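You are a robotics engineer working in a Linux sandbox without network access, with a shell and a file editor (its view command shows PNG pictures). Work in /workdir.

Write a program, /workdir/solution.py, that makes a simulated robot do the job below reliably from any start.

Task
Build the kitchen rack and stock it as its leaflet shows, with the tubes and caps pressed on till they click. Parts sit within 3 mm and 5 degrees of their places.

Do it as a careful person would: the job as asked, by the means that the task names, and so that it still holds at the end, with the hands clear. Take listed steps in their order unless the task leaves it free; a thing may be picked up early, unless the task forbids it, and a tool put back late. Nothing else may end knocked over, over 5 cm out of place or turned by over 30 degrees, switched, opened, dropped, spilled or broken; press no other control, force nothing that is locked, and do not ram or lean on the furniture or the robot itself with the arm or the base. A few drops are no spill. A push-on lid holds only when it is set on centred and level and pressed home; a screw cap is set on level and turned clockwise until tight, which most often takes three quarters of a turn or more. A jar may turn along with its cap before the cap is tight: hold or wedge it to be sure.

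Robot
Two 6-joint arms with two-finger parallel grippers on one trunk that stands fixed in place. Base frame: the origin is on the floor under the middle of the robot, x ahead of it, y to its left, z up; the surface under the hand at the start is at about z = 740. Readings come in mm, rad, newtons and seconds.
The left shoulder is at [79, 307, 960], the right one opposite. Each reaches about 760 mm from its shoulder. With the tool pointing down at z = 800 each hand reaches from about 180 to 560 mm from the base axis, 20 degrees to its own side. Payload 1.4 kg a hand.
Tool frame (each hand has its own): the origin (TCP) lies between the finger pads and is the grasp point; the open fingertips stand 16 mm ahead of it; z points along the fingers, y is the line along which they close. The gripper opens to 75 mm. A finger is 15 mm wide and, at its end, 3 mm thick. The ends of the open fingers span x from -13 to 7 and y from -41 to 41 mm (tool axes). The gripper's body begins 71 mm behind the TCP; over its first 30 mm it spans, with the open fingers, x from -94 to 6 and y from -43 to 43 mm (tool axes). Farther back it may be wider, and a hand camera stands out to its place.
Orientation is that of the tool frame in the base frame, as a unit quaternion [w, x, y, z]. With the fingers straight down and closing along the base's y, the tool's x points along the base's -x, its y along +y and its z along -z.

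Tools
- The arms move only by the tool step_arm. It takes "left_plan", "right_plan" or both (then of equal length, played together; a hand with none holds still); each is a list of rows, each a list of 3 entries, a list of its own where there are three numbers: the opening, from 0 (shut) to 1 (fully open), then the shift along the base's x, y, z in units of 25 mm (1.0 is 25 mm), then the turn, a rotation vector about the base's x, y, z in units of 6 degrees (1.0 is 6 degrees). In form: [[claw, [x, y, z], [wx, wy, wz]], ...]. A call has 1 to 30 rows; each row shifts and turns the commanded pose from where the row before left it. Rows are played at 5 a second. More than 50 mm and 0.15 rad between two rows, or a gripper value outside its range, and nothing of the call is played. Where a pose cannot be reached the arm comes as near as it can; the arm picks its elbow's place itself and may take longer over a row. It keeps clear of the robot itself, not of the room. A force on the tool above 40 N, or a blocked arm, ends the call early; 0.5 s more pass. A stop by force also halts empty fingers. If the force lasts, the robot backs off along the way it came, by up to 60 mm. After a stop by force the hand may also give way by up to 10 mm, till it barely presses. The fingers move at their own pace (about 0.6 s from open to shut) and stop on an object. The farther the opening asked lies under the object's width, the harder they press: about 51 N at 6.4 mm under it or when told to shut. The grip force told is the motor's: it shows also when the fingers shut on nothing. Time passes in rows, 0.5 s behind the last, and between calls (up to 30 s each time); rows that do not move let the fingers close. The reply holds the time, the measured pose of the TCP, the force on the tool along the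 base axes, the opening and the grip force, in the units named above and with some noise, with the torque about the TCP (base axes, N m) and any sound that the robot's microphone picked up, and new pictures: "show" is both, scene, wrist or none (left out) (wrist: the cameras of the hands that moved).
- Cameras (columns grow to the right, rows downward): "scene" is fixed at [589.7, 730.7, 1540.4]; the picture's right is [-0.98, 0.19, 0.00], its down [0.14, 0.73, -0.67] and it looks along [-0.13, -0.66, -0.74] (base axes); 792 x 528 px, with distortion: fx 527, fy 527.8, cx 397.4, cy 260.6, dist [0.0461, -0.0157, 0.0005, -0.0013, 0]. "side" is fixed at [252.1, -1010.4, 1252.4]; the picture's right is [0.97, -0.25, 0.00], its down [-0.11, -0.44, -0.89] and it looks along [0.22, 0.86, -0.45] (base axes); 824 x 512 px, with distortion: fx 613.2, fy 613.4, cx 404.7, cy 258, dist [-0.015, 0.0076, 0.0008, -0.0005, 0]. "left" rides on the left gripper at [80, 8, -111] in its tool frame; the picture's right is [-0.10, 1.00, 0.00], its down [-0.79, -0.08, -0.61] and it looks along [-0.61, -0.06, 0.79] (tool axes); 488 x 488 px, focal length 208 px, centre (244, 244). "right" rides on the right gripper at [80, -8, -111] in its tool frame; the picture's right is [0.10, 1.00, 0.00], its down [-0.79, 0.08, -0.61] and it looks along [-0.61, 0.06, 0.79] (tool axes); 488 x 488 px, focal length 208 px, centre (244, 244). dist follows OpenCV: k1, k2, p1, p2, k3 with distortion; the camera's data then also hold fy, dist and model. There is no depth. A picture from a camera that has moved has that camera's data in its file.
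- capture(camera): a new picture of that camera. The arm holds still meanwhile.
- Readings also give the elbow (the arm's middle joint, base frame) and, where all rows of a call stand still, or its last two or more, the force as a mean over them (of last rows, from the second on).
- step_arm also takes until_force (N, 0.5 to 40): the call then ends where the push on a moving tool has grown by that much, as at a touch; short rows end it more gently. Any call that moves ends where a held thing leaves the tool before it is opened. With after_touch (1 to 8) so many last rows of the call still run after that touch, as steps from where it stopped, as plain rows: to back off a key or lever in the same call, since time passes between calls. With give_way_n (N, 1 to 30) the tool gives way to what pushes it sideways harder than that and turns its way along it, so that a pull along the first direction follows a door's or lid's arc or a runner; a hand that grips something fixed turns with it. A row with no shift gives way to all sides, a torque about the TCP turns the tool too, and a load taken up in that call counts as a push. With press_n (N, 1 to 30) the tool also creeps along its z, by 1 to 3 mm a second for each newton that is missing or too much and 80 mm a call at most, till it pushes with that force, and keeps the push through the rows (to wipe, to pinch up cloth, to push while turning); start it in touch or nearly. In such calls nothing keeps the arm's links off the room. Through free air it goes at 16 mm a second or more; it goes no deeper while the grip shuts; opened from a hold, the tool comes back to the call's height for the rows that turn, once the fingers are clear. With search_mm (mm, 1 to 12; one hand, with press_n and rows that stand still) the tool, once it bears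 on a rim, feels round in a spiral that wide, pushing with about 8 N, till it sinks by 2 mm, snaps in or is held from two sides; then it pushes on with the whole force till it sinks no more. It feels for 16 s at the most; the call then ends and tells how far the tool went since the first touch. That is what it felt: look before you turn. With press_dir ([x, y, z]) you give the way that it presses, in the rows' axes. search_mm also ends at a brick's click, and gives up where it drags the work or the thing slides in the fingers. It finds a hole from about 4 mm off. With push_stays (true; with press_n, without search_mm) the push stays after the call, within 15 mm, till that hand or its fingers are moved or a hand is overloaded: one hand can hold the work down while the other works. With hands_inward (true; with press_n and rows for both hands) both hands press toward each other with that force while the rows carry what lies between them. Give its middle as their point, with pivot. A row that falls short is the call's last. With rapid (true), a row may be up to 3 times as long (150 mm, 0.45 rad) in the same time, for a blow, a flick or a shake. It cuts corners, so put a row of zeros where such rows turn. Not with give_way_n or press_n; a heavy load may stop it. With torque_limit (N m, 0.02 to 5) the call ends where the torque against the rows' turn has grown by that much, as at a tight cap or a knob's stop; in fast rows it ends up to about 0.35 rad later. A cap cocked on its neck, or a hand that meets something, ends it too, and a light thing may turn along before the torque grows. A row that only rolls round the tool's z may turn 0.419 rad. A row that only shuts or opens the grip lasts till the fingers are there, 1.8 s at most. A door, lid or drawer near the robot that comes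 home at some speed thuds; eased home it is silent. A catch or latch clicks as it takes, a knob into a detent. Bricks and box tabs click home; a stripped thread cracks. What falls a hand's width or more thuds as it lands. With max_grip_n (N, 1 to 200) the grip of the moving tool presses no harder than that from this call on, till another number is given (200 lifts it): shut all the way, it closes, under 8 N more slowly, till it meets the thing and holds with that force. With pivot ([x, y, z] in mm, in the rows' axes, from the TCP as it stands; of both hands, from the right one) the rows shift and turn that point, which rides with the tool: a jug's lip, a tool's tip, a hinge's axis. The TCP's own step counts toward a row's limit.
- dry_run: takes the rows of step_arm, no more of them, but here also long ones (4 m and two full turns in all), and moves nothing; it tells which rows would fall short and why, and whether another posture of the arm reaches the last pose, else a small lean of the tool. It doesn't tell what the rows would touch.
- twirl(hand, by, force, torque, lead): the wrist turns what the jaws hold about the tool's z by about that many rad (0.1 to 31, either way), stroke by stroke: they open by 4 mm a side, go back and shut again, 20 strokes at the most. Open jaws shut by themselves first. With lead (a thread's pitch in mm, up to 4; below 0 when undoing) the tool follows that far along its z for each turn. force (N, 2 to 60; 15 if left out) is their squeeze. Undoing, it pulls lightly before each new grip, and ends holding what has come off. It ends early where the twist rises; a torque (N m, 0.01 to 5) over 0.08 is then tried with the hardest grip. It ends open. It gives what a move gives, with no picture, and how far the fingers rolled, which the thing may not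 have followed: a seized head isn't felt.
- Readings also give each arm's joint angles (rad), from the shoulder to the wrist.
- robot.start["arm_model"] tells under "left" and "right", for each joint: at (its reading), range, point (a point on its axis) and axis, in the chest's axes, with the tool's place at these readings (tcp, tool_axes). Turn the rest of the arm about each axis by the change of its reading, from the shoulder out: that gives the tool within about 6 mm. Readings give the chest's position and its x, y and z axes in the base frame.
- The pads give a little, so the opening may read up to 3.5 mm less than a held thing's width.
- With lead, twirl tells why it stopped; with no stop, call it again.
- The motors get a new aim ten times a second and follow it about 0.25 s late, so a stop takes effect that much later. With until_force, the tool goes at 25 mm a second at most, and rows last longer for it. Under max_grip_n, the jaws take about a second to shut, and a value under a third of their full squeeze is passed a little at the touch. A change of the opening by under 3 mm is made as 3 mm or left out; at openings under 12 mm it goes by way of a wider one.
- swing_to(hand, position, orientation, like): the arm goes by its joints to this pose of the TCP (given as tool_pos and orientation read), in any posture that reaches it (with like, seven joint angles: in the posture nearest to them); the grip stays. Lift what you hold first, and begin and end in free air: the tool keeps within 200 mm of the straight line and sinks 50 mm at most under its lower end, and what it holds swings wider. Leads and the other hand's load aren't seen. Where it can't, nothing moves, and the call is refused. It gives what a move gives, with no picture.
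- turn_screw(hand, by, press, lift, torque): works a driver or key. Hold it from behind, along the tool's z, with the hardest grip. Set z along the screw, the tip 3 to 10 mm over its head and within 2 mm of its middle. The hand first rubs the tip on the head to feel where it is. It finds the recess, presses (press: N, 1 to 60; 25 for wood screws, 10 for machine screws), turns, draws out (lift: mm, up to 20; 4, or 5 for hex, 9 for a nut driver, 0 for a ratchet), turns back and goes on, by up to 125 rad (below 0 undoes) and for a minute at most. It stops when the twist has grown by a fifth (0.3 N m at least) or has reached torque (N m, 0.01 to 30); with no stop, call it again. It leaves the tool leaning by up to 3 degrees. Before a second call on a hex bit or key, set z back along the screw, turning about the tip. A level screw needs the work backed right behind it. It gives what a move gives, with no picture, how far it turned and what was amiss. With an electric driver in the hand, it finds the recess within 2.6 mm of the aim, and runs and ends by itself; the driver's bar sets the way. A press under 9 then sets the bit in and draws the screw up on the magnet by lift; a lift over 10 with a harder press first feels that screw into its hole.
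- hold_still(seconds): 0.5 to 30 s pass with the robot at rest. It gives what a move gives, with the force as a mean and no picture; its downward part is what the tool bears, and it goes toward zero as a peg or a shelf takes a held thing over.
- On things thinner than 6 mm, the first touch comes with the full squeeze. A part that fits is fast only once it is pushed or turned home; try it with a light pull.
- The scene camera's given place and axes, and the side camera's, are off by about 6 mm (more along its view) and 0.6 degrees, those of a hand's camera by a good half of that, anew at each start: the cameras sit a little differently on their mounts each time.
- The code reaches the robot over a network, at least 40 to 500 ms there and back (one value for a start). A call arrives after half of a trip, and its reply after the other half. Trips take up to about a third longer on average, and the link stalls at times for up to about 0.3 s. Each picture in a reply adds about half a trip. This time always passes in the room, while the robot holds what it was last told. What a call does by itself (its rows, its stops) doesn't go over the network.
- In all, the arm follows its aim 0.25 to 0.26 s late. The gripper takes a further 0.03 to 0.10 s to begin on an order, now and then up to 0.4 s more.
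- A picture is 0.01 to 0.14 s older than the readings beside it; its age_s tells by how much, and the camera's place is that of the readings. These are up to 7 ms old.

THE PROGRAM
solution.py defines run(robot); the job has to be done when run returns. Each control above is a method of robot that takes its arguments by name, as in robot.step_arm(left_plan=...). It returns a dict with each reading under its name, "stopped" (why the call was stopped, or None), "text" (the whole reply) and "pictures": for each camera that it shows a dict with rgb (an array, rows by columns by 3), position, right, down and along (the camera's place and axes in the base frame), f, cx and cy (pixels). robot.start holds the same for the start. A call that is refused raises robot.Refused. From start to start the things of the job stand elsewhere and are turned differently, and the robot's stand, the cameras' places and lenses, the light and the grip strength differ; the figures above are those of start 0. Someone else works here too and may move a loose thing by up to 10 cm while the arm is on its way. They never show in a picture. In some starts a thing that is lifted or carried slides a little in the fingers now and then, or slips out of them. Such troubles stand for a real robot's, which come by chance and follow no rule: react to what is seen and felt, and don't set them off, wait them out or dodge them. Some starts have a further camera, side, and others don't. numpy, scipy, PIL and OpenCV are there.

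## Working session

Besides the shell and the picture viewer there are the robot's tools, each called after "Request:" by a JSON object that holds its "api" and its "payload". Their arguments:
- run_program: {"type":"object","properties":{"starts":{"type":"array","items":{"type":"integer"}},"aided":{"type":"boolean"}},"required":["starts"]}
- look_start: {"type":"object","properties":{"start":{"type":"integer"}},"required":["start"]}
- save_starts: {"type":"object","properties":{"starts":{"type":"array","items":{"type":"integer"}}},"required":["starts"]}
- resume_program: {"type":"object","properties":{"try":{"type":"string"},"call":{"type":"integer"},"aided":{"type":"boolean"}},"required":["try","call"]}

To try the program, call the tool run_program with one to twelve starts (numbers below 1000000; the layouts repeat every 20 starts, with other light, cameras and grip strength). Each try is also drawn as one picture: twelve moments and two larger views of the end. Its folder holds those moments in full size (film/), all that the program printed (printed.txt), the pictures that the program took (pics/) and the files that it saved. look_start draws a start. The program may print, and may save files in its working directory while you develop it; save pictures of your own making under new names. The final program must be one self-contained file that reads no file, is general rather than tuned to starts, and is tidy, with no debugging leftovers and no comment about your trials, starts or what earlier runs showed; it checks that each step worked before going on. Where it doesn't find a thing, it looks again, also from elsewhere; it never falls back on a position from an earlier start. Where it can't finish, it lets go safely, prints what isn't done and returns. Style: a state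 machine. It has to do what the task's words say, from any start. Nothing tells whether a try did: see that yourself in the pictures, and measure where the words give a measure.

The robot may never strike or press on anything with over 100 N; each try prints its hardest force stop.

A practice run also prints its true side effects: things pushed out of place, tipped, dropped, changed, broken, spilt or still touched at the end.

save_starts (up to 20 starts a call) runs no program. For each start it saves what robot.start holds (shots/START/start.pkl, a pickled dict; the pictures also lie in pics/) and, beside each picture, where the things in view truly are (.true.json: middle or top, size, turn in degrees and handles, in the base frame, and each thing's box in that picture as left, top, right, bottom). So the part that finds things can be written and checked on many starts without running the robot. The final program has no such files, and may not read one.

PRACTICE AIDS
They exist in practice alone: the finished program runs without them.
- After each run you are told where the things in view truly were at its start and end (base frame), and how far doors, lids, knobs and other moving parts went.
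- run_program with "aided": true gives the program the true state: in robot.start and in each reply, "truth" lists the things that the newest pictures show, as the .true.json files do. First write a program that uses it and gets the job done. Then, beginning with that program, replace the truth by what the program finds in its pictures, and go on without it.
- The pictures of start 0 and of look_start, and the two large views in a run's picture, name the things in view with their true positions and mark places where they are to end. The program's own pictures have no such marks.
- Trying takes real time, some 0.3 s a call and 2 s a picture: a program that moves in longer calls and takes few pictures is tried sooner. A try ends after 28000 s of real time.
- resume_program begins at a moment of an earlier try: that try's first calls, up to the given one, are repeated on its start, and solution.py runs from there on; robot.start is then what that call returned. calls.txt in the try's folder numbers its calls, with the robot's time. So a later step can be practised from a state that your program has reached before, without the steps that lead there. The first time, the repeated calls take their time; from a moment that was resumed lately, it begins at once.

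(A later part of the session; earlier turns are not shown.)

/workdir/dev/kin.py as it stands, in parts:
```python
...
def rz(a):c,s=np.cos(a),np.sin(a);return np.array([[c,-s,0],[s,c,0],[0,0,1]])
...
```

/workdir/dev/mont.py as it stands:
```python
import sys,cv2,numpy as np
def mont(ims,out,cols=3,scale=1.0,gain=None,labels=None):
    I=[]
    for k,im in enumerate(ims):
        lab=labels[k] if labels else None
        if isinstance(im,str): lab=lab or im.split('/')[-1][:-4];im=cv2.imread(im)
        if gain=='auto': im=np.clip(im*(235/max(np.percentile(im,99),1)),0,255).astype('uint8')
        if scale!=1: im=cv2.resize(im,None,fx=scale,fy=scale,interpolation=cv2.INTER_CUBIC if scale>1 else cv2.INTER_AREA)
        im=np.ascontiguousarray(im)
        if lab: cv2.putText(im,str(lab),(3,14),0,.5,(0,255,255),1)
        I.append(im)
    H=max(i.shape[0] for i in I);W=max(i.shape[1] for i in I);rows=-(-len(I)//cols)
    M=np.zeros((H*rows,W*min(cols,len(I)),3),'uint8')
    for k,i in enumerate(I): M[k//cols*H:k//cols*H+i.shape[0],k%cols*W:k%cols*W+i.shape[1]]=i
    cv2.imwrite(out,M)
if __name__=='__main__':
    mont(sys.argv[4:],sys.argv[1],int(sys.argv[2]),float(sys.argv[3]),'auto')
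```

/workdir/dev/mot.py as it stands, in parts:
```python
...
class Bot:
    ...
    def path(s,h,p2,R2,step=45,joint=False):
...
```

Request:
{"api": "run_program", "payload": {"starts": [0,1,2], "aided": true}}

```text
start 0: the program ran to its end; ended at 183 s after 54 calls; force stops 0; side effects: none; picture: runs/005_start0/film.png
truly, at the start (base frame, mm): rack base middle [535.0, -65.0, 757.0], turned -98.0 degrees; rack shelf middle [652.0, 285.0, 762.0], turned -95.0 degrees; rack shelf middle [721.0, -418.0, 762.0], turned -113.0 degrees; food bag box middle [495.0, 255.0, 765.0], turned -75.0 degrees; glove box middle [453.0, -313.0, 758.0], turned -97.0 degrees; baking paper box middle [689.0, -55.0, 760.0], turned -92.0 degrees; long tube middle [674.0, 107.0, 751.0], turned 58.0 degrees; short tube middle [282.0, -424.0, 751.0], turned -72.0 degrees; corner cap middle [301.0, -134.0, 750.0], turned 18.0 degrees; long tube middle [335.0, 169.0, 751.0], turned -106.0 degrees; short tube middle [545.0, -366.0, 751.0], turned -137.0 degrees; corner cap middle [499.0, 111.0, 750.0], turned 19.0 degrees; long tube middle [362.0, 61.0, 751.0], turned -7.0 degrees; short tube middle [358.0, -499.0, 751.0], turned -4.0 degrees; corner cap middle [407.0, -58.0, 750.0], turned -57.0 degrees; long tube middle [306.0, 377.0, 751.0], turned 164.0 degrees
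truly, at the end (base frame, mm): rack base middle [535.0, -65.0, 757.0], turned -98.0 degrees; rack shelf middle [652.0, 285.0, 762.0], turned -95.0 degrees; rack shelf middle [721.0, -418.0, 762.0], turned -113.0 degrees; food bag box middle [495.0, 255.0, 765.0], turned -75.0 degrees; glove box middle [453.0, -313.0, 758.0], turned -97.0 degrees; baking paper box middle [689.0, -55.0, 760.0], turned -92.0 degrees; long tube middle [674.0, 107.0, 751.0], turned 58.0 degrees; short tube middle [282.0, -424.0, 751.0], turned -72.0 degrees; corner cap middle [301.0, -134.0, 750.0], turned 18.0 degrees; long tube middle [335.0, 169.0, 751.0], turned -106.0 degrees; short tube middle [545.0, -366.0, 751.0], turned -137.0 degrees; corner cap middle [499.0, 111.0, 750.0], turned 19.0 degrees; long tube middle [362.0, 61.0, 751.0], turned -7.0 degrees; short tube middle [358.0, -499.0, 751.0], turned -4.0 degrees; corner cap middle [407.0, -58.0, 750.0], turned -57.0 degrees; long tube middle [306.0, 377.0, 751.0], turned 164.0 degrees

start 1: the program ran to its end; ended at 170 s after 54 calls; force stops 0; side effects: none; picture: runs/005_start1/film.png
truly, at the start (base frame, mm): rack base middle [551.0, 110.0, 757.0], turned -90.0 degrees; rack shelf middle [657.0, 457.0, 762.0], turned -88.0 degrees; rack shelf middle [675.0, -260.0, 762.0], turned 120.0 degrees; food bag box middle [485.0, 389.0, 765.0], turned -86.0 degrees; glove box middle [477.0, -179.0, 758.0], turned 110.0 degrees; baking paper box middle [696.0, 157.0, 760.0], turned -88.0 degrees; long tube middle [536.0, 551.0, 751.0], turned -161.0 degrees; short tube middle [488.0, 260.0, 751.0], turned 12.0 degrees; corner cap middle [395.0, 420.0, 750.0], turned -44.0 degrees; long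 tube middle [341.0, 151.0, 751.0], turned 105.0 degrees; short tube middle [318.0, -1.0, 751.0], turned -122.0 degrees; corner cap middle [399.0, 294.0, 750.0], turned -87.0 degrees; long tube middle [295.0, 276.0, 751.0], turned -98.0 degrees; short tube middle [348.0, -152.0, 751.0], turned -55.0 degrees; corner cap middle [385.0, -39.0, 750.0], turned 73.0 degrees; long tube middle [372.0, 534.0, 751.0], turned 33.0 degrees
truly, at the end (base frame, mm): rack base middle [551.0, 110.0, 757.0], turned -90.0 degrees; rack shelf middle [657.0, 457.0, 762.0], turned -88.0 degrees; rack shelf middle [675.0, -260.0, 762.0], turned 120.0 degrees; food bag box middle [485.0, 389.0, 765.0], turned -86.0 degrees; glove box middle [477.0, -179.0, 758.0], turned 110.0 degrees; baking paper box middle [696.0, 157.0, 760.0], turned -88.0 degrees; long tube middle [536.0, 551.0, 751.0], turned -161.0 degrees; short tube middle [488.0, 260.0, 751.0], turned 12.0 degrees; corner cap middle [395.0, 420.0, 750.0], turned -44.0 degrees; long tube middle [341.0, 151.0, 751.0], turned 105.0 degrees; short tube middle [318.0, -1.0, 751.0], turned -122.0 degrees; corner cap middle [399.0, 294.0, 750.0], turned -87.0 degrees; long tube middle [295.0, 276.0, 751.0], turned -98.0 degrees; short tube middle [348.0, -152.0, 751.0], turned -55.0 degrees; corner cap middle [385.0, -39.0, 750.0], turned 73.0 degrees; long tube middle [372.0, 534.0, 751.0], turned 33.0 degrees

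start 2: the program ran to its end; ended at 172 s after 54 calls; force stops 0; side effects: none; picture: runs/005_start2/film.png
truly, at the start (base frame, mm): rack base middle [558.0, 62.0, 757.0], turned -89.0 degrees; rack shelf middle [772.0, 413.0, 762.0], turned 20.0 degrees; rack shelf middle [773.0, -294.0, 762.0], turned -2.0 degrees; food bag box middle [541.0, 390.0, 765.0], turned -85.0 degrees; glove box middle [519.0, -259.0, 758.0], turned 125.0 degrees; baking paper box middle [693.0, 71.0, 760.0], turned -93.0 degrees; long tube middle [350.0, 304.0, 751.0], turned -127.0 degrees; short tube middle [244.0, -227.0, 751.0], turned 93.0 degrees; corner cap middle [332.0, 151.0, 750.0], turned 39.0 degrees; long tube middle [477.0, 227.0, 751.0], turned -91.0 degrees; short tube middle [428.0, 21.0, 751.0], turned -126.0 degrees; corner cap middle [692.0, 195.0, 750.0], turned -102.0 degrees; long tube middle [320.0, 427.0, 751.0], turned -99.0 degrees; short tube middle [430.0, -83.0, 751.0], turned 60.0 degrees; corner cap middle [649.0, -118.0, 750.0], turned -152.0 degrees; long tube middle [619.0, 235.0, 751.0], turned 53.0 degrees
truly, at the end (base frame, mm): rack base middle [558.0, 62.0, 757.0], turned -89.0 degrees; rack shelf middle [772.0, 413.0, 762.0], turned 20.0 degrees; rack shelf middle [773.0, -294.0, 762.0], turned -2.0 degrees; food bag box middle [541.0, 390.0, 765.0], turned -85.0 degrees; glove box middle [519.0, -259.0, 758.0], turned 125.0 degrees; baking paper box middle [693.0, 71.0, 760.0], turned -93.0 degrees; long tube middle [350.0, 304.0, 751.0], turned -127.0 degrees; short tube middle [244.0, -227.0, 751.0], turned 93.0 degrees; corner cap middle [332.0, 151.0, 750.0], turned 39.0 degrees; long tube middle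 [477.0, 227.0, 751.0], turned -91.0 degrees; short tube middle [428.0, 21.0, 751.0], turned -126.0 degrees; corner cap middle [692.0, 195.0, 750.0], turned -102.0 degrees; long tube middle [320.0, 427.0, 751.0], turned -99.0 degrees; short tube middle [430.0, -83.0, 751.0], turned 60.0 degrees; corner cap middle [649.0, -118.0, 750.0], turned -152.0 degrees; long tube middle [619.0, 235.0, 751.0], turned 53.0 degrees
```

```bash
cd /workdir; ls -la --time-style=full-iso runs/005_start*/solution.py runs/005_start*/log.pkl runs/005_start*/film.png; du -sh runs/005_start0; df -h /workdir | tail -1
cat > dev/v0.py <<'E'
import sys,pickle,cv2
sys.path.insert(0,'/workdir/dev')
from kin import *
from mont import mont
if __name__=='__main__':
    ims=[]
    for s in (0,1,2):
        L=pickle.load(open(f'/workdir/runs/005_start{s}/log.pkl','rb'))
        L=[l for l in L if l['tag'] and l.get('pictures')]
        for l in [L[0],L[3],L[27],L[30]]:
            h,t=l['tag'];P=l['pictures'][h];im=P['rgb'][...,::-1].copy()
            im=np.clip(im*(235/np.percentile(im,99)),0,255).astype('uint8')
            C=np.array([[115,75,19],[115,-75,19],[-115,-75,19],[-115,75,19]])@rz(np.radians(t['yaw'])).T+[*t['centre'][:2],740]
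            X=(C-P['position'])@np.array([P['right'],P['down'],P['along']]).T
            uv=X[:,:2]/X[:,2:]*P['f']+244
            cv2.polylines(im,[np.int32(uv)],True,(0,0,255),1);ims.append(im[:360])
    mont(ims,'/tmp/a.png',4,.8)
E
python3 dev/v0.py
```

```text
-rw-r--r-- 1 agent agent  1294513 1970-01-01 00:00:00.000000000 +0000 runs/005_start0/film.png
-rw-r--r-- 1 agent agent 37413397 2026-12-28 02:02:04.941128184 +0000 runs/005_start0/log.pkl
-rw-r--r-- 1 agent agent     1221 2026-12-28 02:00:15.473594331 +0000 runs/005_start0/solution.py
-rw-r--r-- 1 agent agent  1206452 1970-01-01 00:00:00.000000000 +0000 runs/005_start1/film.png
-rw-r--r-- 1 agent agent 37413384 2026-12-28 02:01:58.149128489 +0000 runs/005_start1/log.pkl
-rw-r--r-- 1 agent agent     1221 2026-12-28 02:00:15.280583958 +0000 runs/005_start1/solution.py
-rw-r--r-- 1 agent agent  1281787 1970-01-01 00:00:00.000000000 +0000 runs/005_start2/film.png
-rw-r--r-- 1 agent agent 37413384 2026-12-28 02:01:59.369128434 +0000 runs/005_start2/log.pkl
-rw-r--r-- 1 agent agent     1221 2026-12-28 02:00:14.993096275 +0000 runs/005_start2/solution.py
58M	runs/005_start0
/dev/vda        252G  1.7G   80G   3% /
```

View /tmp/a.png

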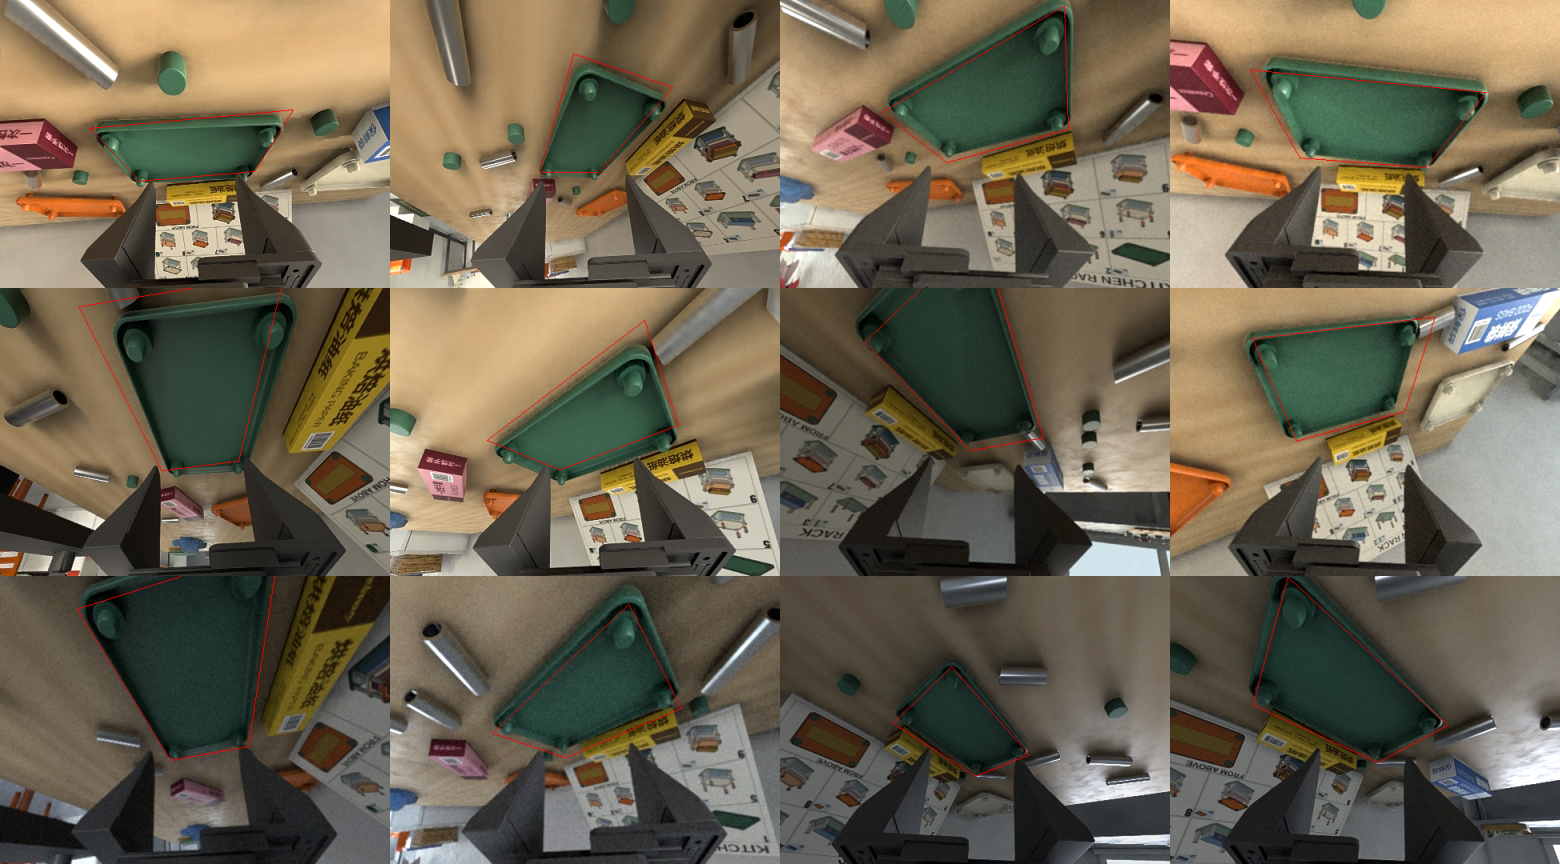

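```bash
cd /workdir && cat > dev/fit0.py <<'E'
import sys,pickle,cv2
sys.path.insert(0,'/workdir/dev')
from kin import *
from mont import mont
G=dict(H=18.,wall=3.,floor=3.,rc=14.,px=96.,py=56.,rb=12.5,hb=19.,rp=7.9,hp=35.,rt=5.8,hc=31.,rf=7.5,rft=5.,hf=9.,ins=0.5,zb=0.5,A=115.,B=75.)
def loop(a,b,r,z,n=(26,16,4)):
    X=[];T=[];N=[]
    for k,(sx,sy) in enumerate(((1,1),(-1,1),(-1,-1),(1,-1))):
        an=np.pi/2*(k+(np.arange(n[2])+.5)/n[2]);nn=np.c_[np.cos(an),np.sin(an),0*an]
        X.append(nn*r+[sx*(a-r),sy*(b-r),z]);N.append(nn)
        m=n[k%2];u=((np.arange(m)+.5)/m*2-1)
        if k%2==0: X.append(np.c_[u*(a-r),np.full(m,sy*b),np.full(m,z)]);N.append(np.tile([0,sy,0],(m,1)))
        else: X.append(np.c_[np.full(m,sx*a),u*(b-r),np.full(m,z)]);N.append(np.tile([sx,0,0],(m,1)))
    X=np.vstack(X);N=np.vstack(N).astype(float);return X,np.cross([0,0,1],N),N
def circle(c,r,n=16):
    an=np.arange(n)*2*np.pi/n;N=np.c_[np.cos(an),np.sin(an),0*an];return c+N*r,np.cross([0,0,1],N),N
def sides(c,z0,z1,r0,r1,eye,n):
    d=eye[:2]-c[:2];D=np.hypot(*d);u=(np.arange(n)+.5)/n
    k=(r1-r0)/(z1-z0);cs=np.clip((r0+k*(eye[2]-z0))/D,-1,1);out=[]
    for sg in (1,-1):
        an=np.arctan2(d[1],d[0])+sg*np.arccos(cs);N=np.array([np.cos(an),np.sin(an),0])
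        a=np.r_[c[:2],z0]+N*r0;b=np.r_[c[:2],z1]+N*r1
        out.append((a+u[:,None]*(b-a),np.tile((b-a)/np.linalg.norm(b-a),(n,1)),np.tile(N,(n,1))))
    return [np.vstack(x) for x in zip(*out)]
def edges(g,eye,feet):
    E=[(loop(g['A'],g['B'],g['rc'],g['H']),0),(loop(g['A']-g['wall'],g['B']-g['wall'],g['rc']-g['wall'],g['H']),1),(loop(g['A']-g['ins'],g['B']-g['ins'],g['rc']-g['ins'],g['zb']),2),(loop(g['A']-g['wall'],g['B']-g['wall'],g['rc']-g['wall'],g['floor']),3)]
    for sx in (1,-1):
        for sy in (1,-1):
            c=np.array([sx*g['px'],sy*g['py'],0])
            E+=[(circle(c+[0,0,g['hb']],g['rb']),4),(sides(c,g['floor'],g['hb'],g['rb'],g['rb'],eye,4),5),(sides(c,g['hb'],g['hc'],g['rp'],g['rp'],eye,4),6),
                (sides(c,g['hc'],g['hp'],g['rp'],g['rt'],eye,1),7),(circle(c+[0,0,g['hp']],g['rt'],12),8),(circle(c+[0,0,g['floor']],g['rb']),9),(circle(c+[0,0,g['hb']],g['rp'],12),10)]
            E+=[(sides(np.array([sx*(g['A']-g['rc']),sy*(g['B']-g['rc']),0]),g['zb']+2,g['H']-1,g['rc'],g['rc'],eye,3),11)]
    X,T,N=[np.vstack(x) for x in zip(*[e[0] for e in E])]
    return X,T,N,np.concatenate([np.full(len(e[0][0]),e[1]) for e in E])
def sdf(g,P):
    A=np.abs(P[...,:2]);z=P[...,2]
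    q=A-[g['A']-g['rc'],g['B']-g['rc']];d=np.hypot(np.maximum(q[...,0],0),np.maximum(q[...,1],0))+np.minimum(q.max(-1),0)-g['rc']
    body=np.maximum(np.maximum(d,np.maximum(z-g['H'],-z)),-np.maximum(d+g['wall'],g['floor']-z))
    r=np.hypot(A[...,0]-g['px'],A[...,1]-g['py'])
    boss=np.maximum(r-g['rb'],np.maximum(z-g['hb'],-z));peg=np.maximum(r-np.interp(z,[g['hc'],g['hp']],[g['rp'],g['rt']]),np.maximum(z-g['hp'],-z))
    return np.minimum(body,np.minimum(boss,peg))
def hidden(g,X,eye):
    d=eye-X;d/=np.linalg.norm(d,axis=1)[:,None];t=np.full(len(X),1.5);hit=np.zeros(len(X),bool)
    for i in range(40):
        s=sdf(g,X+d*t[:,None]);hit|=s<-.15;t+=np.maximum(np.abs(s),.9)
    return hit
def pierces(g,X,eye):
    d=X-eye;d/=np.linalg.norm(d,axis=1)[:,None];t=np.full(len(X),-60.);hit=np.zeros(len(X),bool)
    for i in range(60):
        s=sdf(g,X+d*t[:,None]);hit|=s<0;t+=np.maximum(np.abs(s),.8)
    return hit
def proj(p,R,X,f=207.7):
    Y=(X-p)@R;return Y[...,:2]/Y[...,2:]*f+243.5
def gripmask(h):
    m=np.zeros((488,488),'uint8')
    poly=np.array([[190,200],[195,305],[285,305],[285,210],[305,210],[398,305],[398,350],[350,400],[320,488],[140,488],[100,400],[60,320],[150,225]])
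    if h=='left': poly[:,0]=488-poly[:,0]
    cv2.fillPoly(m,[poly],1);return cv2.dilate(m,np.ones((9,9),'uint8'))>0
def measure(img,uv,nrm,L,col,sil):
    s=np.arange(-L-2,L+2.01,.5);tg=nrm[:,::-1]*[1,-1]
    pts=uv[:,None,None]+s[None,:,None,None]*nrm[:,None,None]+np.array([-1,0,1])[None,None,:,None]*tg[:,None,None]
    P=cv2.remap(img,pts.reshape(len(uv),-1,2).astype('float32'),None,cv2.INTER_CUBIC,borderMode=cv2.BORDER_REPLICATE).reshape(len(uv),len(s),3,3).mean(2)
    off=P-(P@col)[...,None]*col
    d=(off[:,3:]+off[:,2:-1]-off[:,1:-2]-off[:,:-3]);mid=off[:,3:]
    gs=np.maximum((d*mid).sum(-1)/(np.linalg.norm(mid,axis=-1)+1e-3),0)
    Lm=P@col;gl=np.abs(Lm[:,3:]+Lm[:,2:-1]-Lm[:,1:-2]-Lm[:,:-3])
    g=np.where(sil[:,None],gs,gl);s=s[1:-2]+.25
    pk=np.zeros_like(g);pk[:,1:-1]=np.where((g[:,1:-1]>=g[:,:-2])&(g[:,1:-1]>g[:,2:]),g[:,1:-1],0)
    k=np.clip((pk*np.exp(-.5*(s/(L*.7))**2)).argmax(1),1,len(s)-2);i=np.arange(len(uv))
    a,b,c=g[i,k-1],g[i,k],g[i,k+1]
    return s[k]+.5*np.clip(.5*(a-c)/np.minimum(a-2*b+c,-1e-6),-.5,.5),pk[i,k]
def fit(img,h,p,R,g,Ls=(25,20,14,10,6,4,3,2,2),col=None,dbg=False):
    """p,R camera in tray frame"""
    gm=gripmask(h);p0,R0=p.copy(),R.copy()
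    for it,L in enumerate(Ls):
        X,T,N,K=edges(g,p,False);z=((X-p)@R)[:,2];uv=proj(p,R,X)
        ok=(z>20)&(uv>4).all(1)&(uv<483).all(1);idx=np.flatnonzero(ok);idx=idx[~gm[uv[idx,1].astype(int),uv[idx,0].astype(int)]]
        idx=idx[~hidden(g,X[idx],p)];X,T,K,uv,z=X[idx],T[idx],K[idx],uv[idx],z[idx]
        t=proj(p,R,X+T*.5)-uv;t/=np.linalg.norm(t,axis=1)[:,None]+1e-9;n=t[:,::-1]*[1,-1]
        o=np.c_[n,np.zeros(len(n))]@R.T*(z/207.7)[:,None]
        a,b=pierces(g,X+o*.7,p),pierces(g,X-o*.7,p);sil=a!=b;n[a&~b]*=-1
        if it<3:
            Q=proj(p,R,np.array([[x,y,3] for x in np.linspace(-80,80,7) for y in np.linspace(-40,40,5)])).astype(int);Q=Q[(Q>0).all(1)&(Q<487).all(1)];Q=Q[~gm[Q[:,1],Q[:,0]]]
            col=np.median(img[Q[:,1],Q[:,0]],0);br=np.linalg.norm(col);col=col/br
        use=sil|(L<=3)
        d,st=measure(img,uv,n,L,col,sil);w=use*np.clip(st/br/.12,0,1)**2*np.where(sil,1,.4)
        tg=uv+n*d[:,None]
        for j in range(4):
            r=((proj(p,R,X)-tg)*n).sum(1)
            J=np.array([((proj(p+e[:3],Ro.from_rotvec(e[3:]/200).as_matrix()@R,X)-proj(p,R,X))*n).sum(1)/.01 for e in np.eye(6)*.01]).T
            ww=w/(1+(r/max(L*.3*.7**j,.4))**2)**2
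            pr=np.r_[p-p0,Ro.from_matrix(R@R0.T).as_rotvec()*200];lam=(L/2/12)**2
            dx=-np.linalg.solve(J.T@(J*ww[:,None])+lam*np.eye(6),J.T@(ww*r)+lam*pr)
            p=p+dx[:3];R=Ro.from_rotvec(dx[3:]/200).as_matrix()@R
    r=((proj(p,R,X)-tg)*n).sum(1)
    return dict(p=p,R=R,idx=idx,tg=tg,n=n,w=w,r=r,K=K,sil=sil,uv=proj(p,R,X),score=np.mean((np.abs(r[sil])<.7)&(w[sil]>.2)))
def load(s):
    L=pickle.load(open(f'/workdir/runs/005_start{s}/log.pkl','rb'));out=[]
    for l in L:
        if not(l['tag'] and l.get('pictures')): continue
        h,t=l['tag'];P=l['pictures'][h];Rt=rz(np.radians(t['yaw']));pt=np.array([*t['centre'][:2],740+(9 if 'shelf' in t['name'] else 0)])
        Rc=Ro.from_matrix(np.array([P['right'],P['down'],P['along']]).T).as_matrix()
        out.append(dict(h=h,t=t,img=P['rgb'],p=Rt.T@(P['position']-pt),R=Rt.T@Rc,Rt=Rt,pt=pt,l={k:v for k,v in l.items() if k!='pictures'},s=s))
    return out
def show(v,F,sc=3):
    im=np.clip(v['img'][...,::-1]*(235/np.percentile(v['img'],99)),0,255).astype('uint8');im=cv2.resize(im,None,fx=sc,fy=sc,interpolation=cv2.INTER_CUBIC)
    for u,s in zip(F['uv'],F['sil']): cv2.circle(im,tuple(np.int32(((u+.5)*sc-.5)*16)),14,(0,0,255) if s else (255,0,255),-1,cv2.LINE_AA,4)
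    a=np.int32(np.maximum(F['uv'].min(0)-8,0)*sc);b=np.int32((F['uv'].max(0)+8)*sc);return im[a[1]:b[1],a[0]:b[0]]
if __name__=='__main__':
    V=load(0)+load(1)+load(2)
    for v in V:
        v['F']=fit(v['img'].astype('float32'),v['h'],v['p'],v['R'],G)
    print(np.array([v['F']['score'] for v in V]).reshape(6,-1))
    pickle.dump(V,open('/tmp/V.pkl','wb'))
    mont([show(V[i],V[i]['F']) for i in (0,1,19,21)],'/tmp/a.png',2)
E
time python3 dev/fit0.py
```

```text
[[0.66 0.64 0.75 0.78 0.65 0.71 0.52 0.73 0.75 0.76 0.82 0.71 0.79 0.6  0.63 0.7  0.67 0.68 0.57 0.55 0.76 0.5  0.29 0.81 0.68 0.67]
 [0.74 0.66 0.79 0.81 0.7  0.71 0.73 0.81 0.74 0.57 0.78 0.79 0.6  0.72 0.74 0.49 0.69 0.79 0.76 0.78 0.56 0.71 0.48 0.7  0.64 0.72]
 [0.82 0.66 0.83 0.69 0.9  0.74 0.85 0.62 0.7  0.75 0.71 0.78 0.76 0.42 0.87 0.09 0.83 0.84 0.07 0.42 0.08 0.01 0.02 0.03 0.57 0.05]
 [0.67 0.63 0.69 0.37 0.75 0.72 0.81 0.48 0.62 0.82 0.73 0.68 0.8  0.66 0.69 0.76 0.66 0.63 0.6  0.68 0.63 0.58 0.54 0.69 0.75 0.49]
 [0.7  0.46 0.55 0.45 0.6  0.44 0.32 0.49 0.45 0.65 0.61 0.49 0.68 0.79 0.52 0.73 0.54 0.42 0.02 0.06 0.04 0.   0.01 0.   0.07 0.1 ]
 [0.48 0.75 0.7  0.62 0.43 0.43 0.3  0.26 0.43 0.5  0.24 0.58 0.44 0.52 0.51 0.7  0.52 0.67 0.76 0.71 0.75 0.66 0.73 0.68 0.68 0.75]]
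real	0m31.284s
user	0m31.244s
sys	0m0.786s
```

View /tmp/a.png

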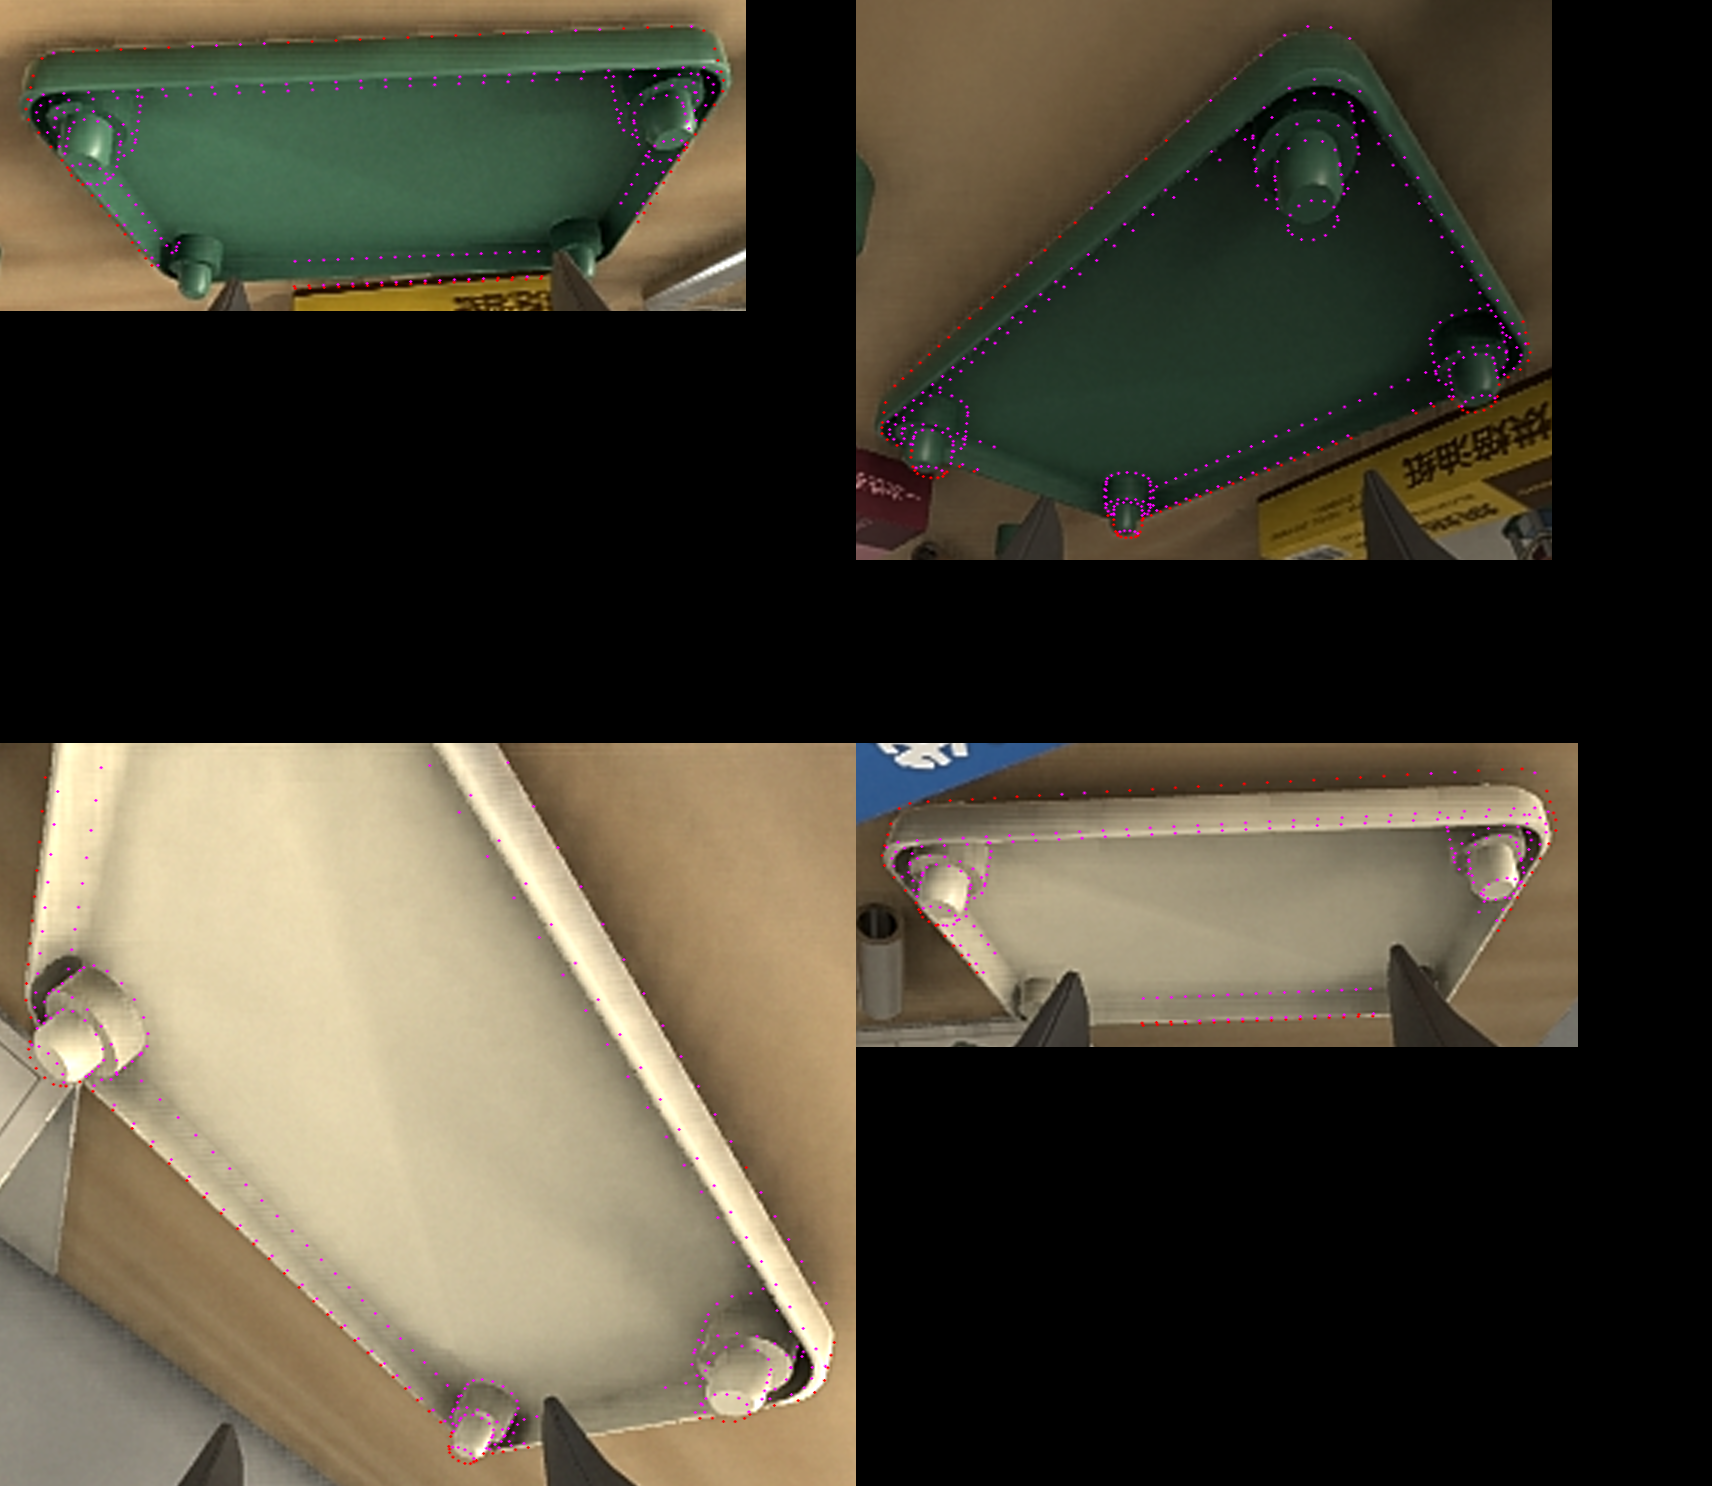

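```bash
cd /workdir && cat > dev/ba0.py <<'E'
from fit0 import *
V=pickle.load(open('/tmp/V.pkl','rb'))
V=[v for i,v in enumerate(V) if v['F']['score']>.45 and (i<26 or 52<=i<70 or 78<=i<104)]
g=dict(G,H=16,hb=17,hc=27.5,hp=31.5,wall=2.5,ins=1,zb=1)
keys=[k for k in g if k not in('A','B','rf','rft','hf','zb')]
for it in range(9):
    S=np.zeros((len(keys),)*2);b=np.zeros(len(keys))
    for v in V:
        F=v['F']=fit(v['img'].astype('float32'),v['h'],v['F']['p'],v['F']['R'],g,Ls=(5,3,2.5) if it<5 else (2,2))
        p,R,idx,n=F['p'],F['R'],F['idx'],F['n']
        X=edges(g,p,0)[0][idx];u0=proj(p,R,X);r=F['r'];w=F['w']/(1+(r/(1 if it<5 else .5))**2)**2
        J=np.array([((proj(p+e[:3],Ro.from_rotvec(e[3:]/200).as_matrix()@R,X)-u0)*n).sum(1)/.01 for e in np.eye(6)*.01]).T
        K=np.array([((proj(p,R,edges({**g,k:g[k]+.01},p,0)[0][idx])-u0)*n).sum(1)/.01 for k in keys]).T
        sw=np.sqrt(w)[:,None];J,K,r=J*sw,K*sw,r*sw[:,0]
        Q=np.linalg.qr(J)[0];K=K-Q@(Q.T@K);S+=K.T@K;b+=K.T@r
    d=-np.linalg.solve(S+np.eye(len(keys))*1,b)
    for k,x in zip(keys,d): g[k]+=x*(1.5 if it<7 else 1)
    print({k:round(float(g[k]),2) for k in keys},np.mean([v['F']['score'] for v in V]).round(2))
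pickle.dump(g,open('/tmp/g.pkl','wb'))
mont([show(V[i],V[i]['F'],4) for i in (1,19)],'/tmp/a.png',2)
E
cd dev; time python3 ba0.py
```

```text
{'H': 16.68, 'wall': 2.03, 'floor': 3.5, 'rc': 14.54, 'px': 96.45, 'py': 56.27, 'rb': 12.24, 'hb': 17.28, 'rp': 7.64, 'hp': 31.32, 'rt': 5.59, 'hc': 27.58, 'ins': 1.19} 0.78
{'H': 16.9, 'wall': 1.77, 'floor': 3.56, 'rc': 14.68, 'px': 96.62, 'py': 56.4, 'rb': 12.16, 'hb': 17.26, 'rp': 7.6, 'hp': 31.19, 'rt': 5.52, 'hc': 27.65, 'ins': 0.92} 0.83
{'H': 17.57, 'wall': 1.52, 'floor': 4.06, 'rc': 14.71, 'px': 96.71, 'py': 56.49, 'rb': 12.15, 'hb': 17.72, 'rp': 7.6, 'hp': 31.68, 'rt': 5.52, 'hc': 28.11, 'ins': 1.56} 0.85
{'H': 17.72, 'wall': 1.26, 'floor': 4.06, 'rc': 14.67, 'px': 96.79, 'py': 56.58, 'rb': 12.16, 'hb': 17.69, 'rp': 7.62, 'hp': 31.68, 'rt': 5.52, 'hc': 28.08, 'ins': 1.56} 0.85
{'H': 17.85, 'wall': 0.98, 'floor': 4.04, 'rc': 14.59, 'px': 96.86, 'py': 56.7, 'rb': 12.17, 'hb': 17.65, 'rp': 7.63, 'hp': 31.66, 'rt': 5.53, 'hc': 28.06, 'ins': 1.56} 0.85
{'H': 17.88, 'wall': 0.73, 'floor': 4.01, 'rc': 14.51, 'px': 96.91, 'py': 56.76, 'rb': 12.19, 'hb': 17.65, 'rp': 7.65, 'hp': 31.66, 'rt': 5.5, 'hc': 28.07, 'ins': 1.56} 0.85
{'H': 17.88, 'wall': 0.41, 'floor': 3.92, 'rc': 14.43, 'px': 96.96, 'py': 56.84, 'rb': 12.21, 'hb': 17.58, 'rp': 7.66, 'hp': 31.61, 'rt': 5.51, 'hc': 27.97, 'ins': 1.56} 0.85
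{'H': 17.88, 'wall': 0.23, 'floor': 3.9, 'rc': 14.37, 'px': 96.98, 'py': 56.9, 'rb': 12.21, 'hb': 17.58, 'rp': 7.67, 'hp': 31.61, 'rt': 5.52, 'hc': 27.95, 'ins': 1.56} 0.8
{'H': 17.9, 'wall': 0.12, 'floor': 3.87, 'rc': 14.32, 'px': 96.99, 'py': 56.93, 'rb': 12.21, 'hb': 17.59, 'rp': 7.67, 'hp': 31.62, 'rt': 5.52, 'hc': 27.91, 'ins': 1.56} 0.67
real	0m55.067s
user	0m55.029s
sys	0m0.204s
```

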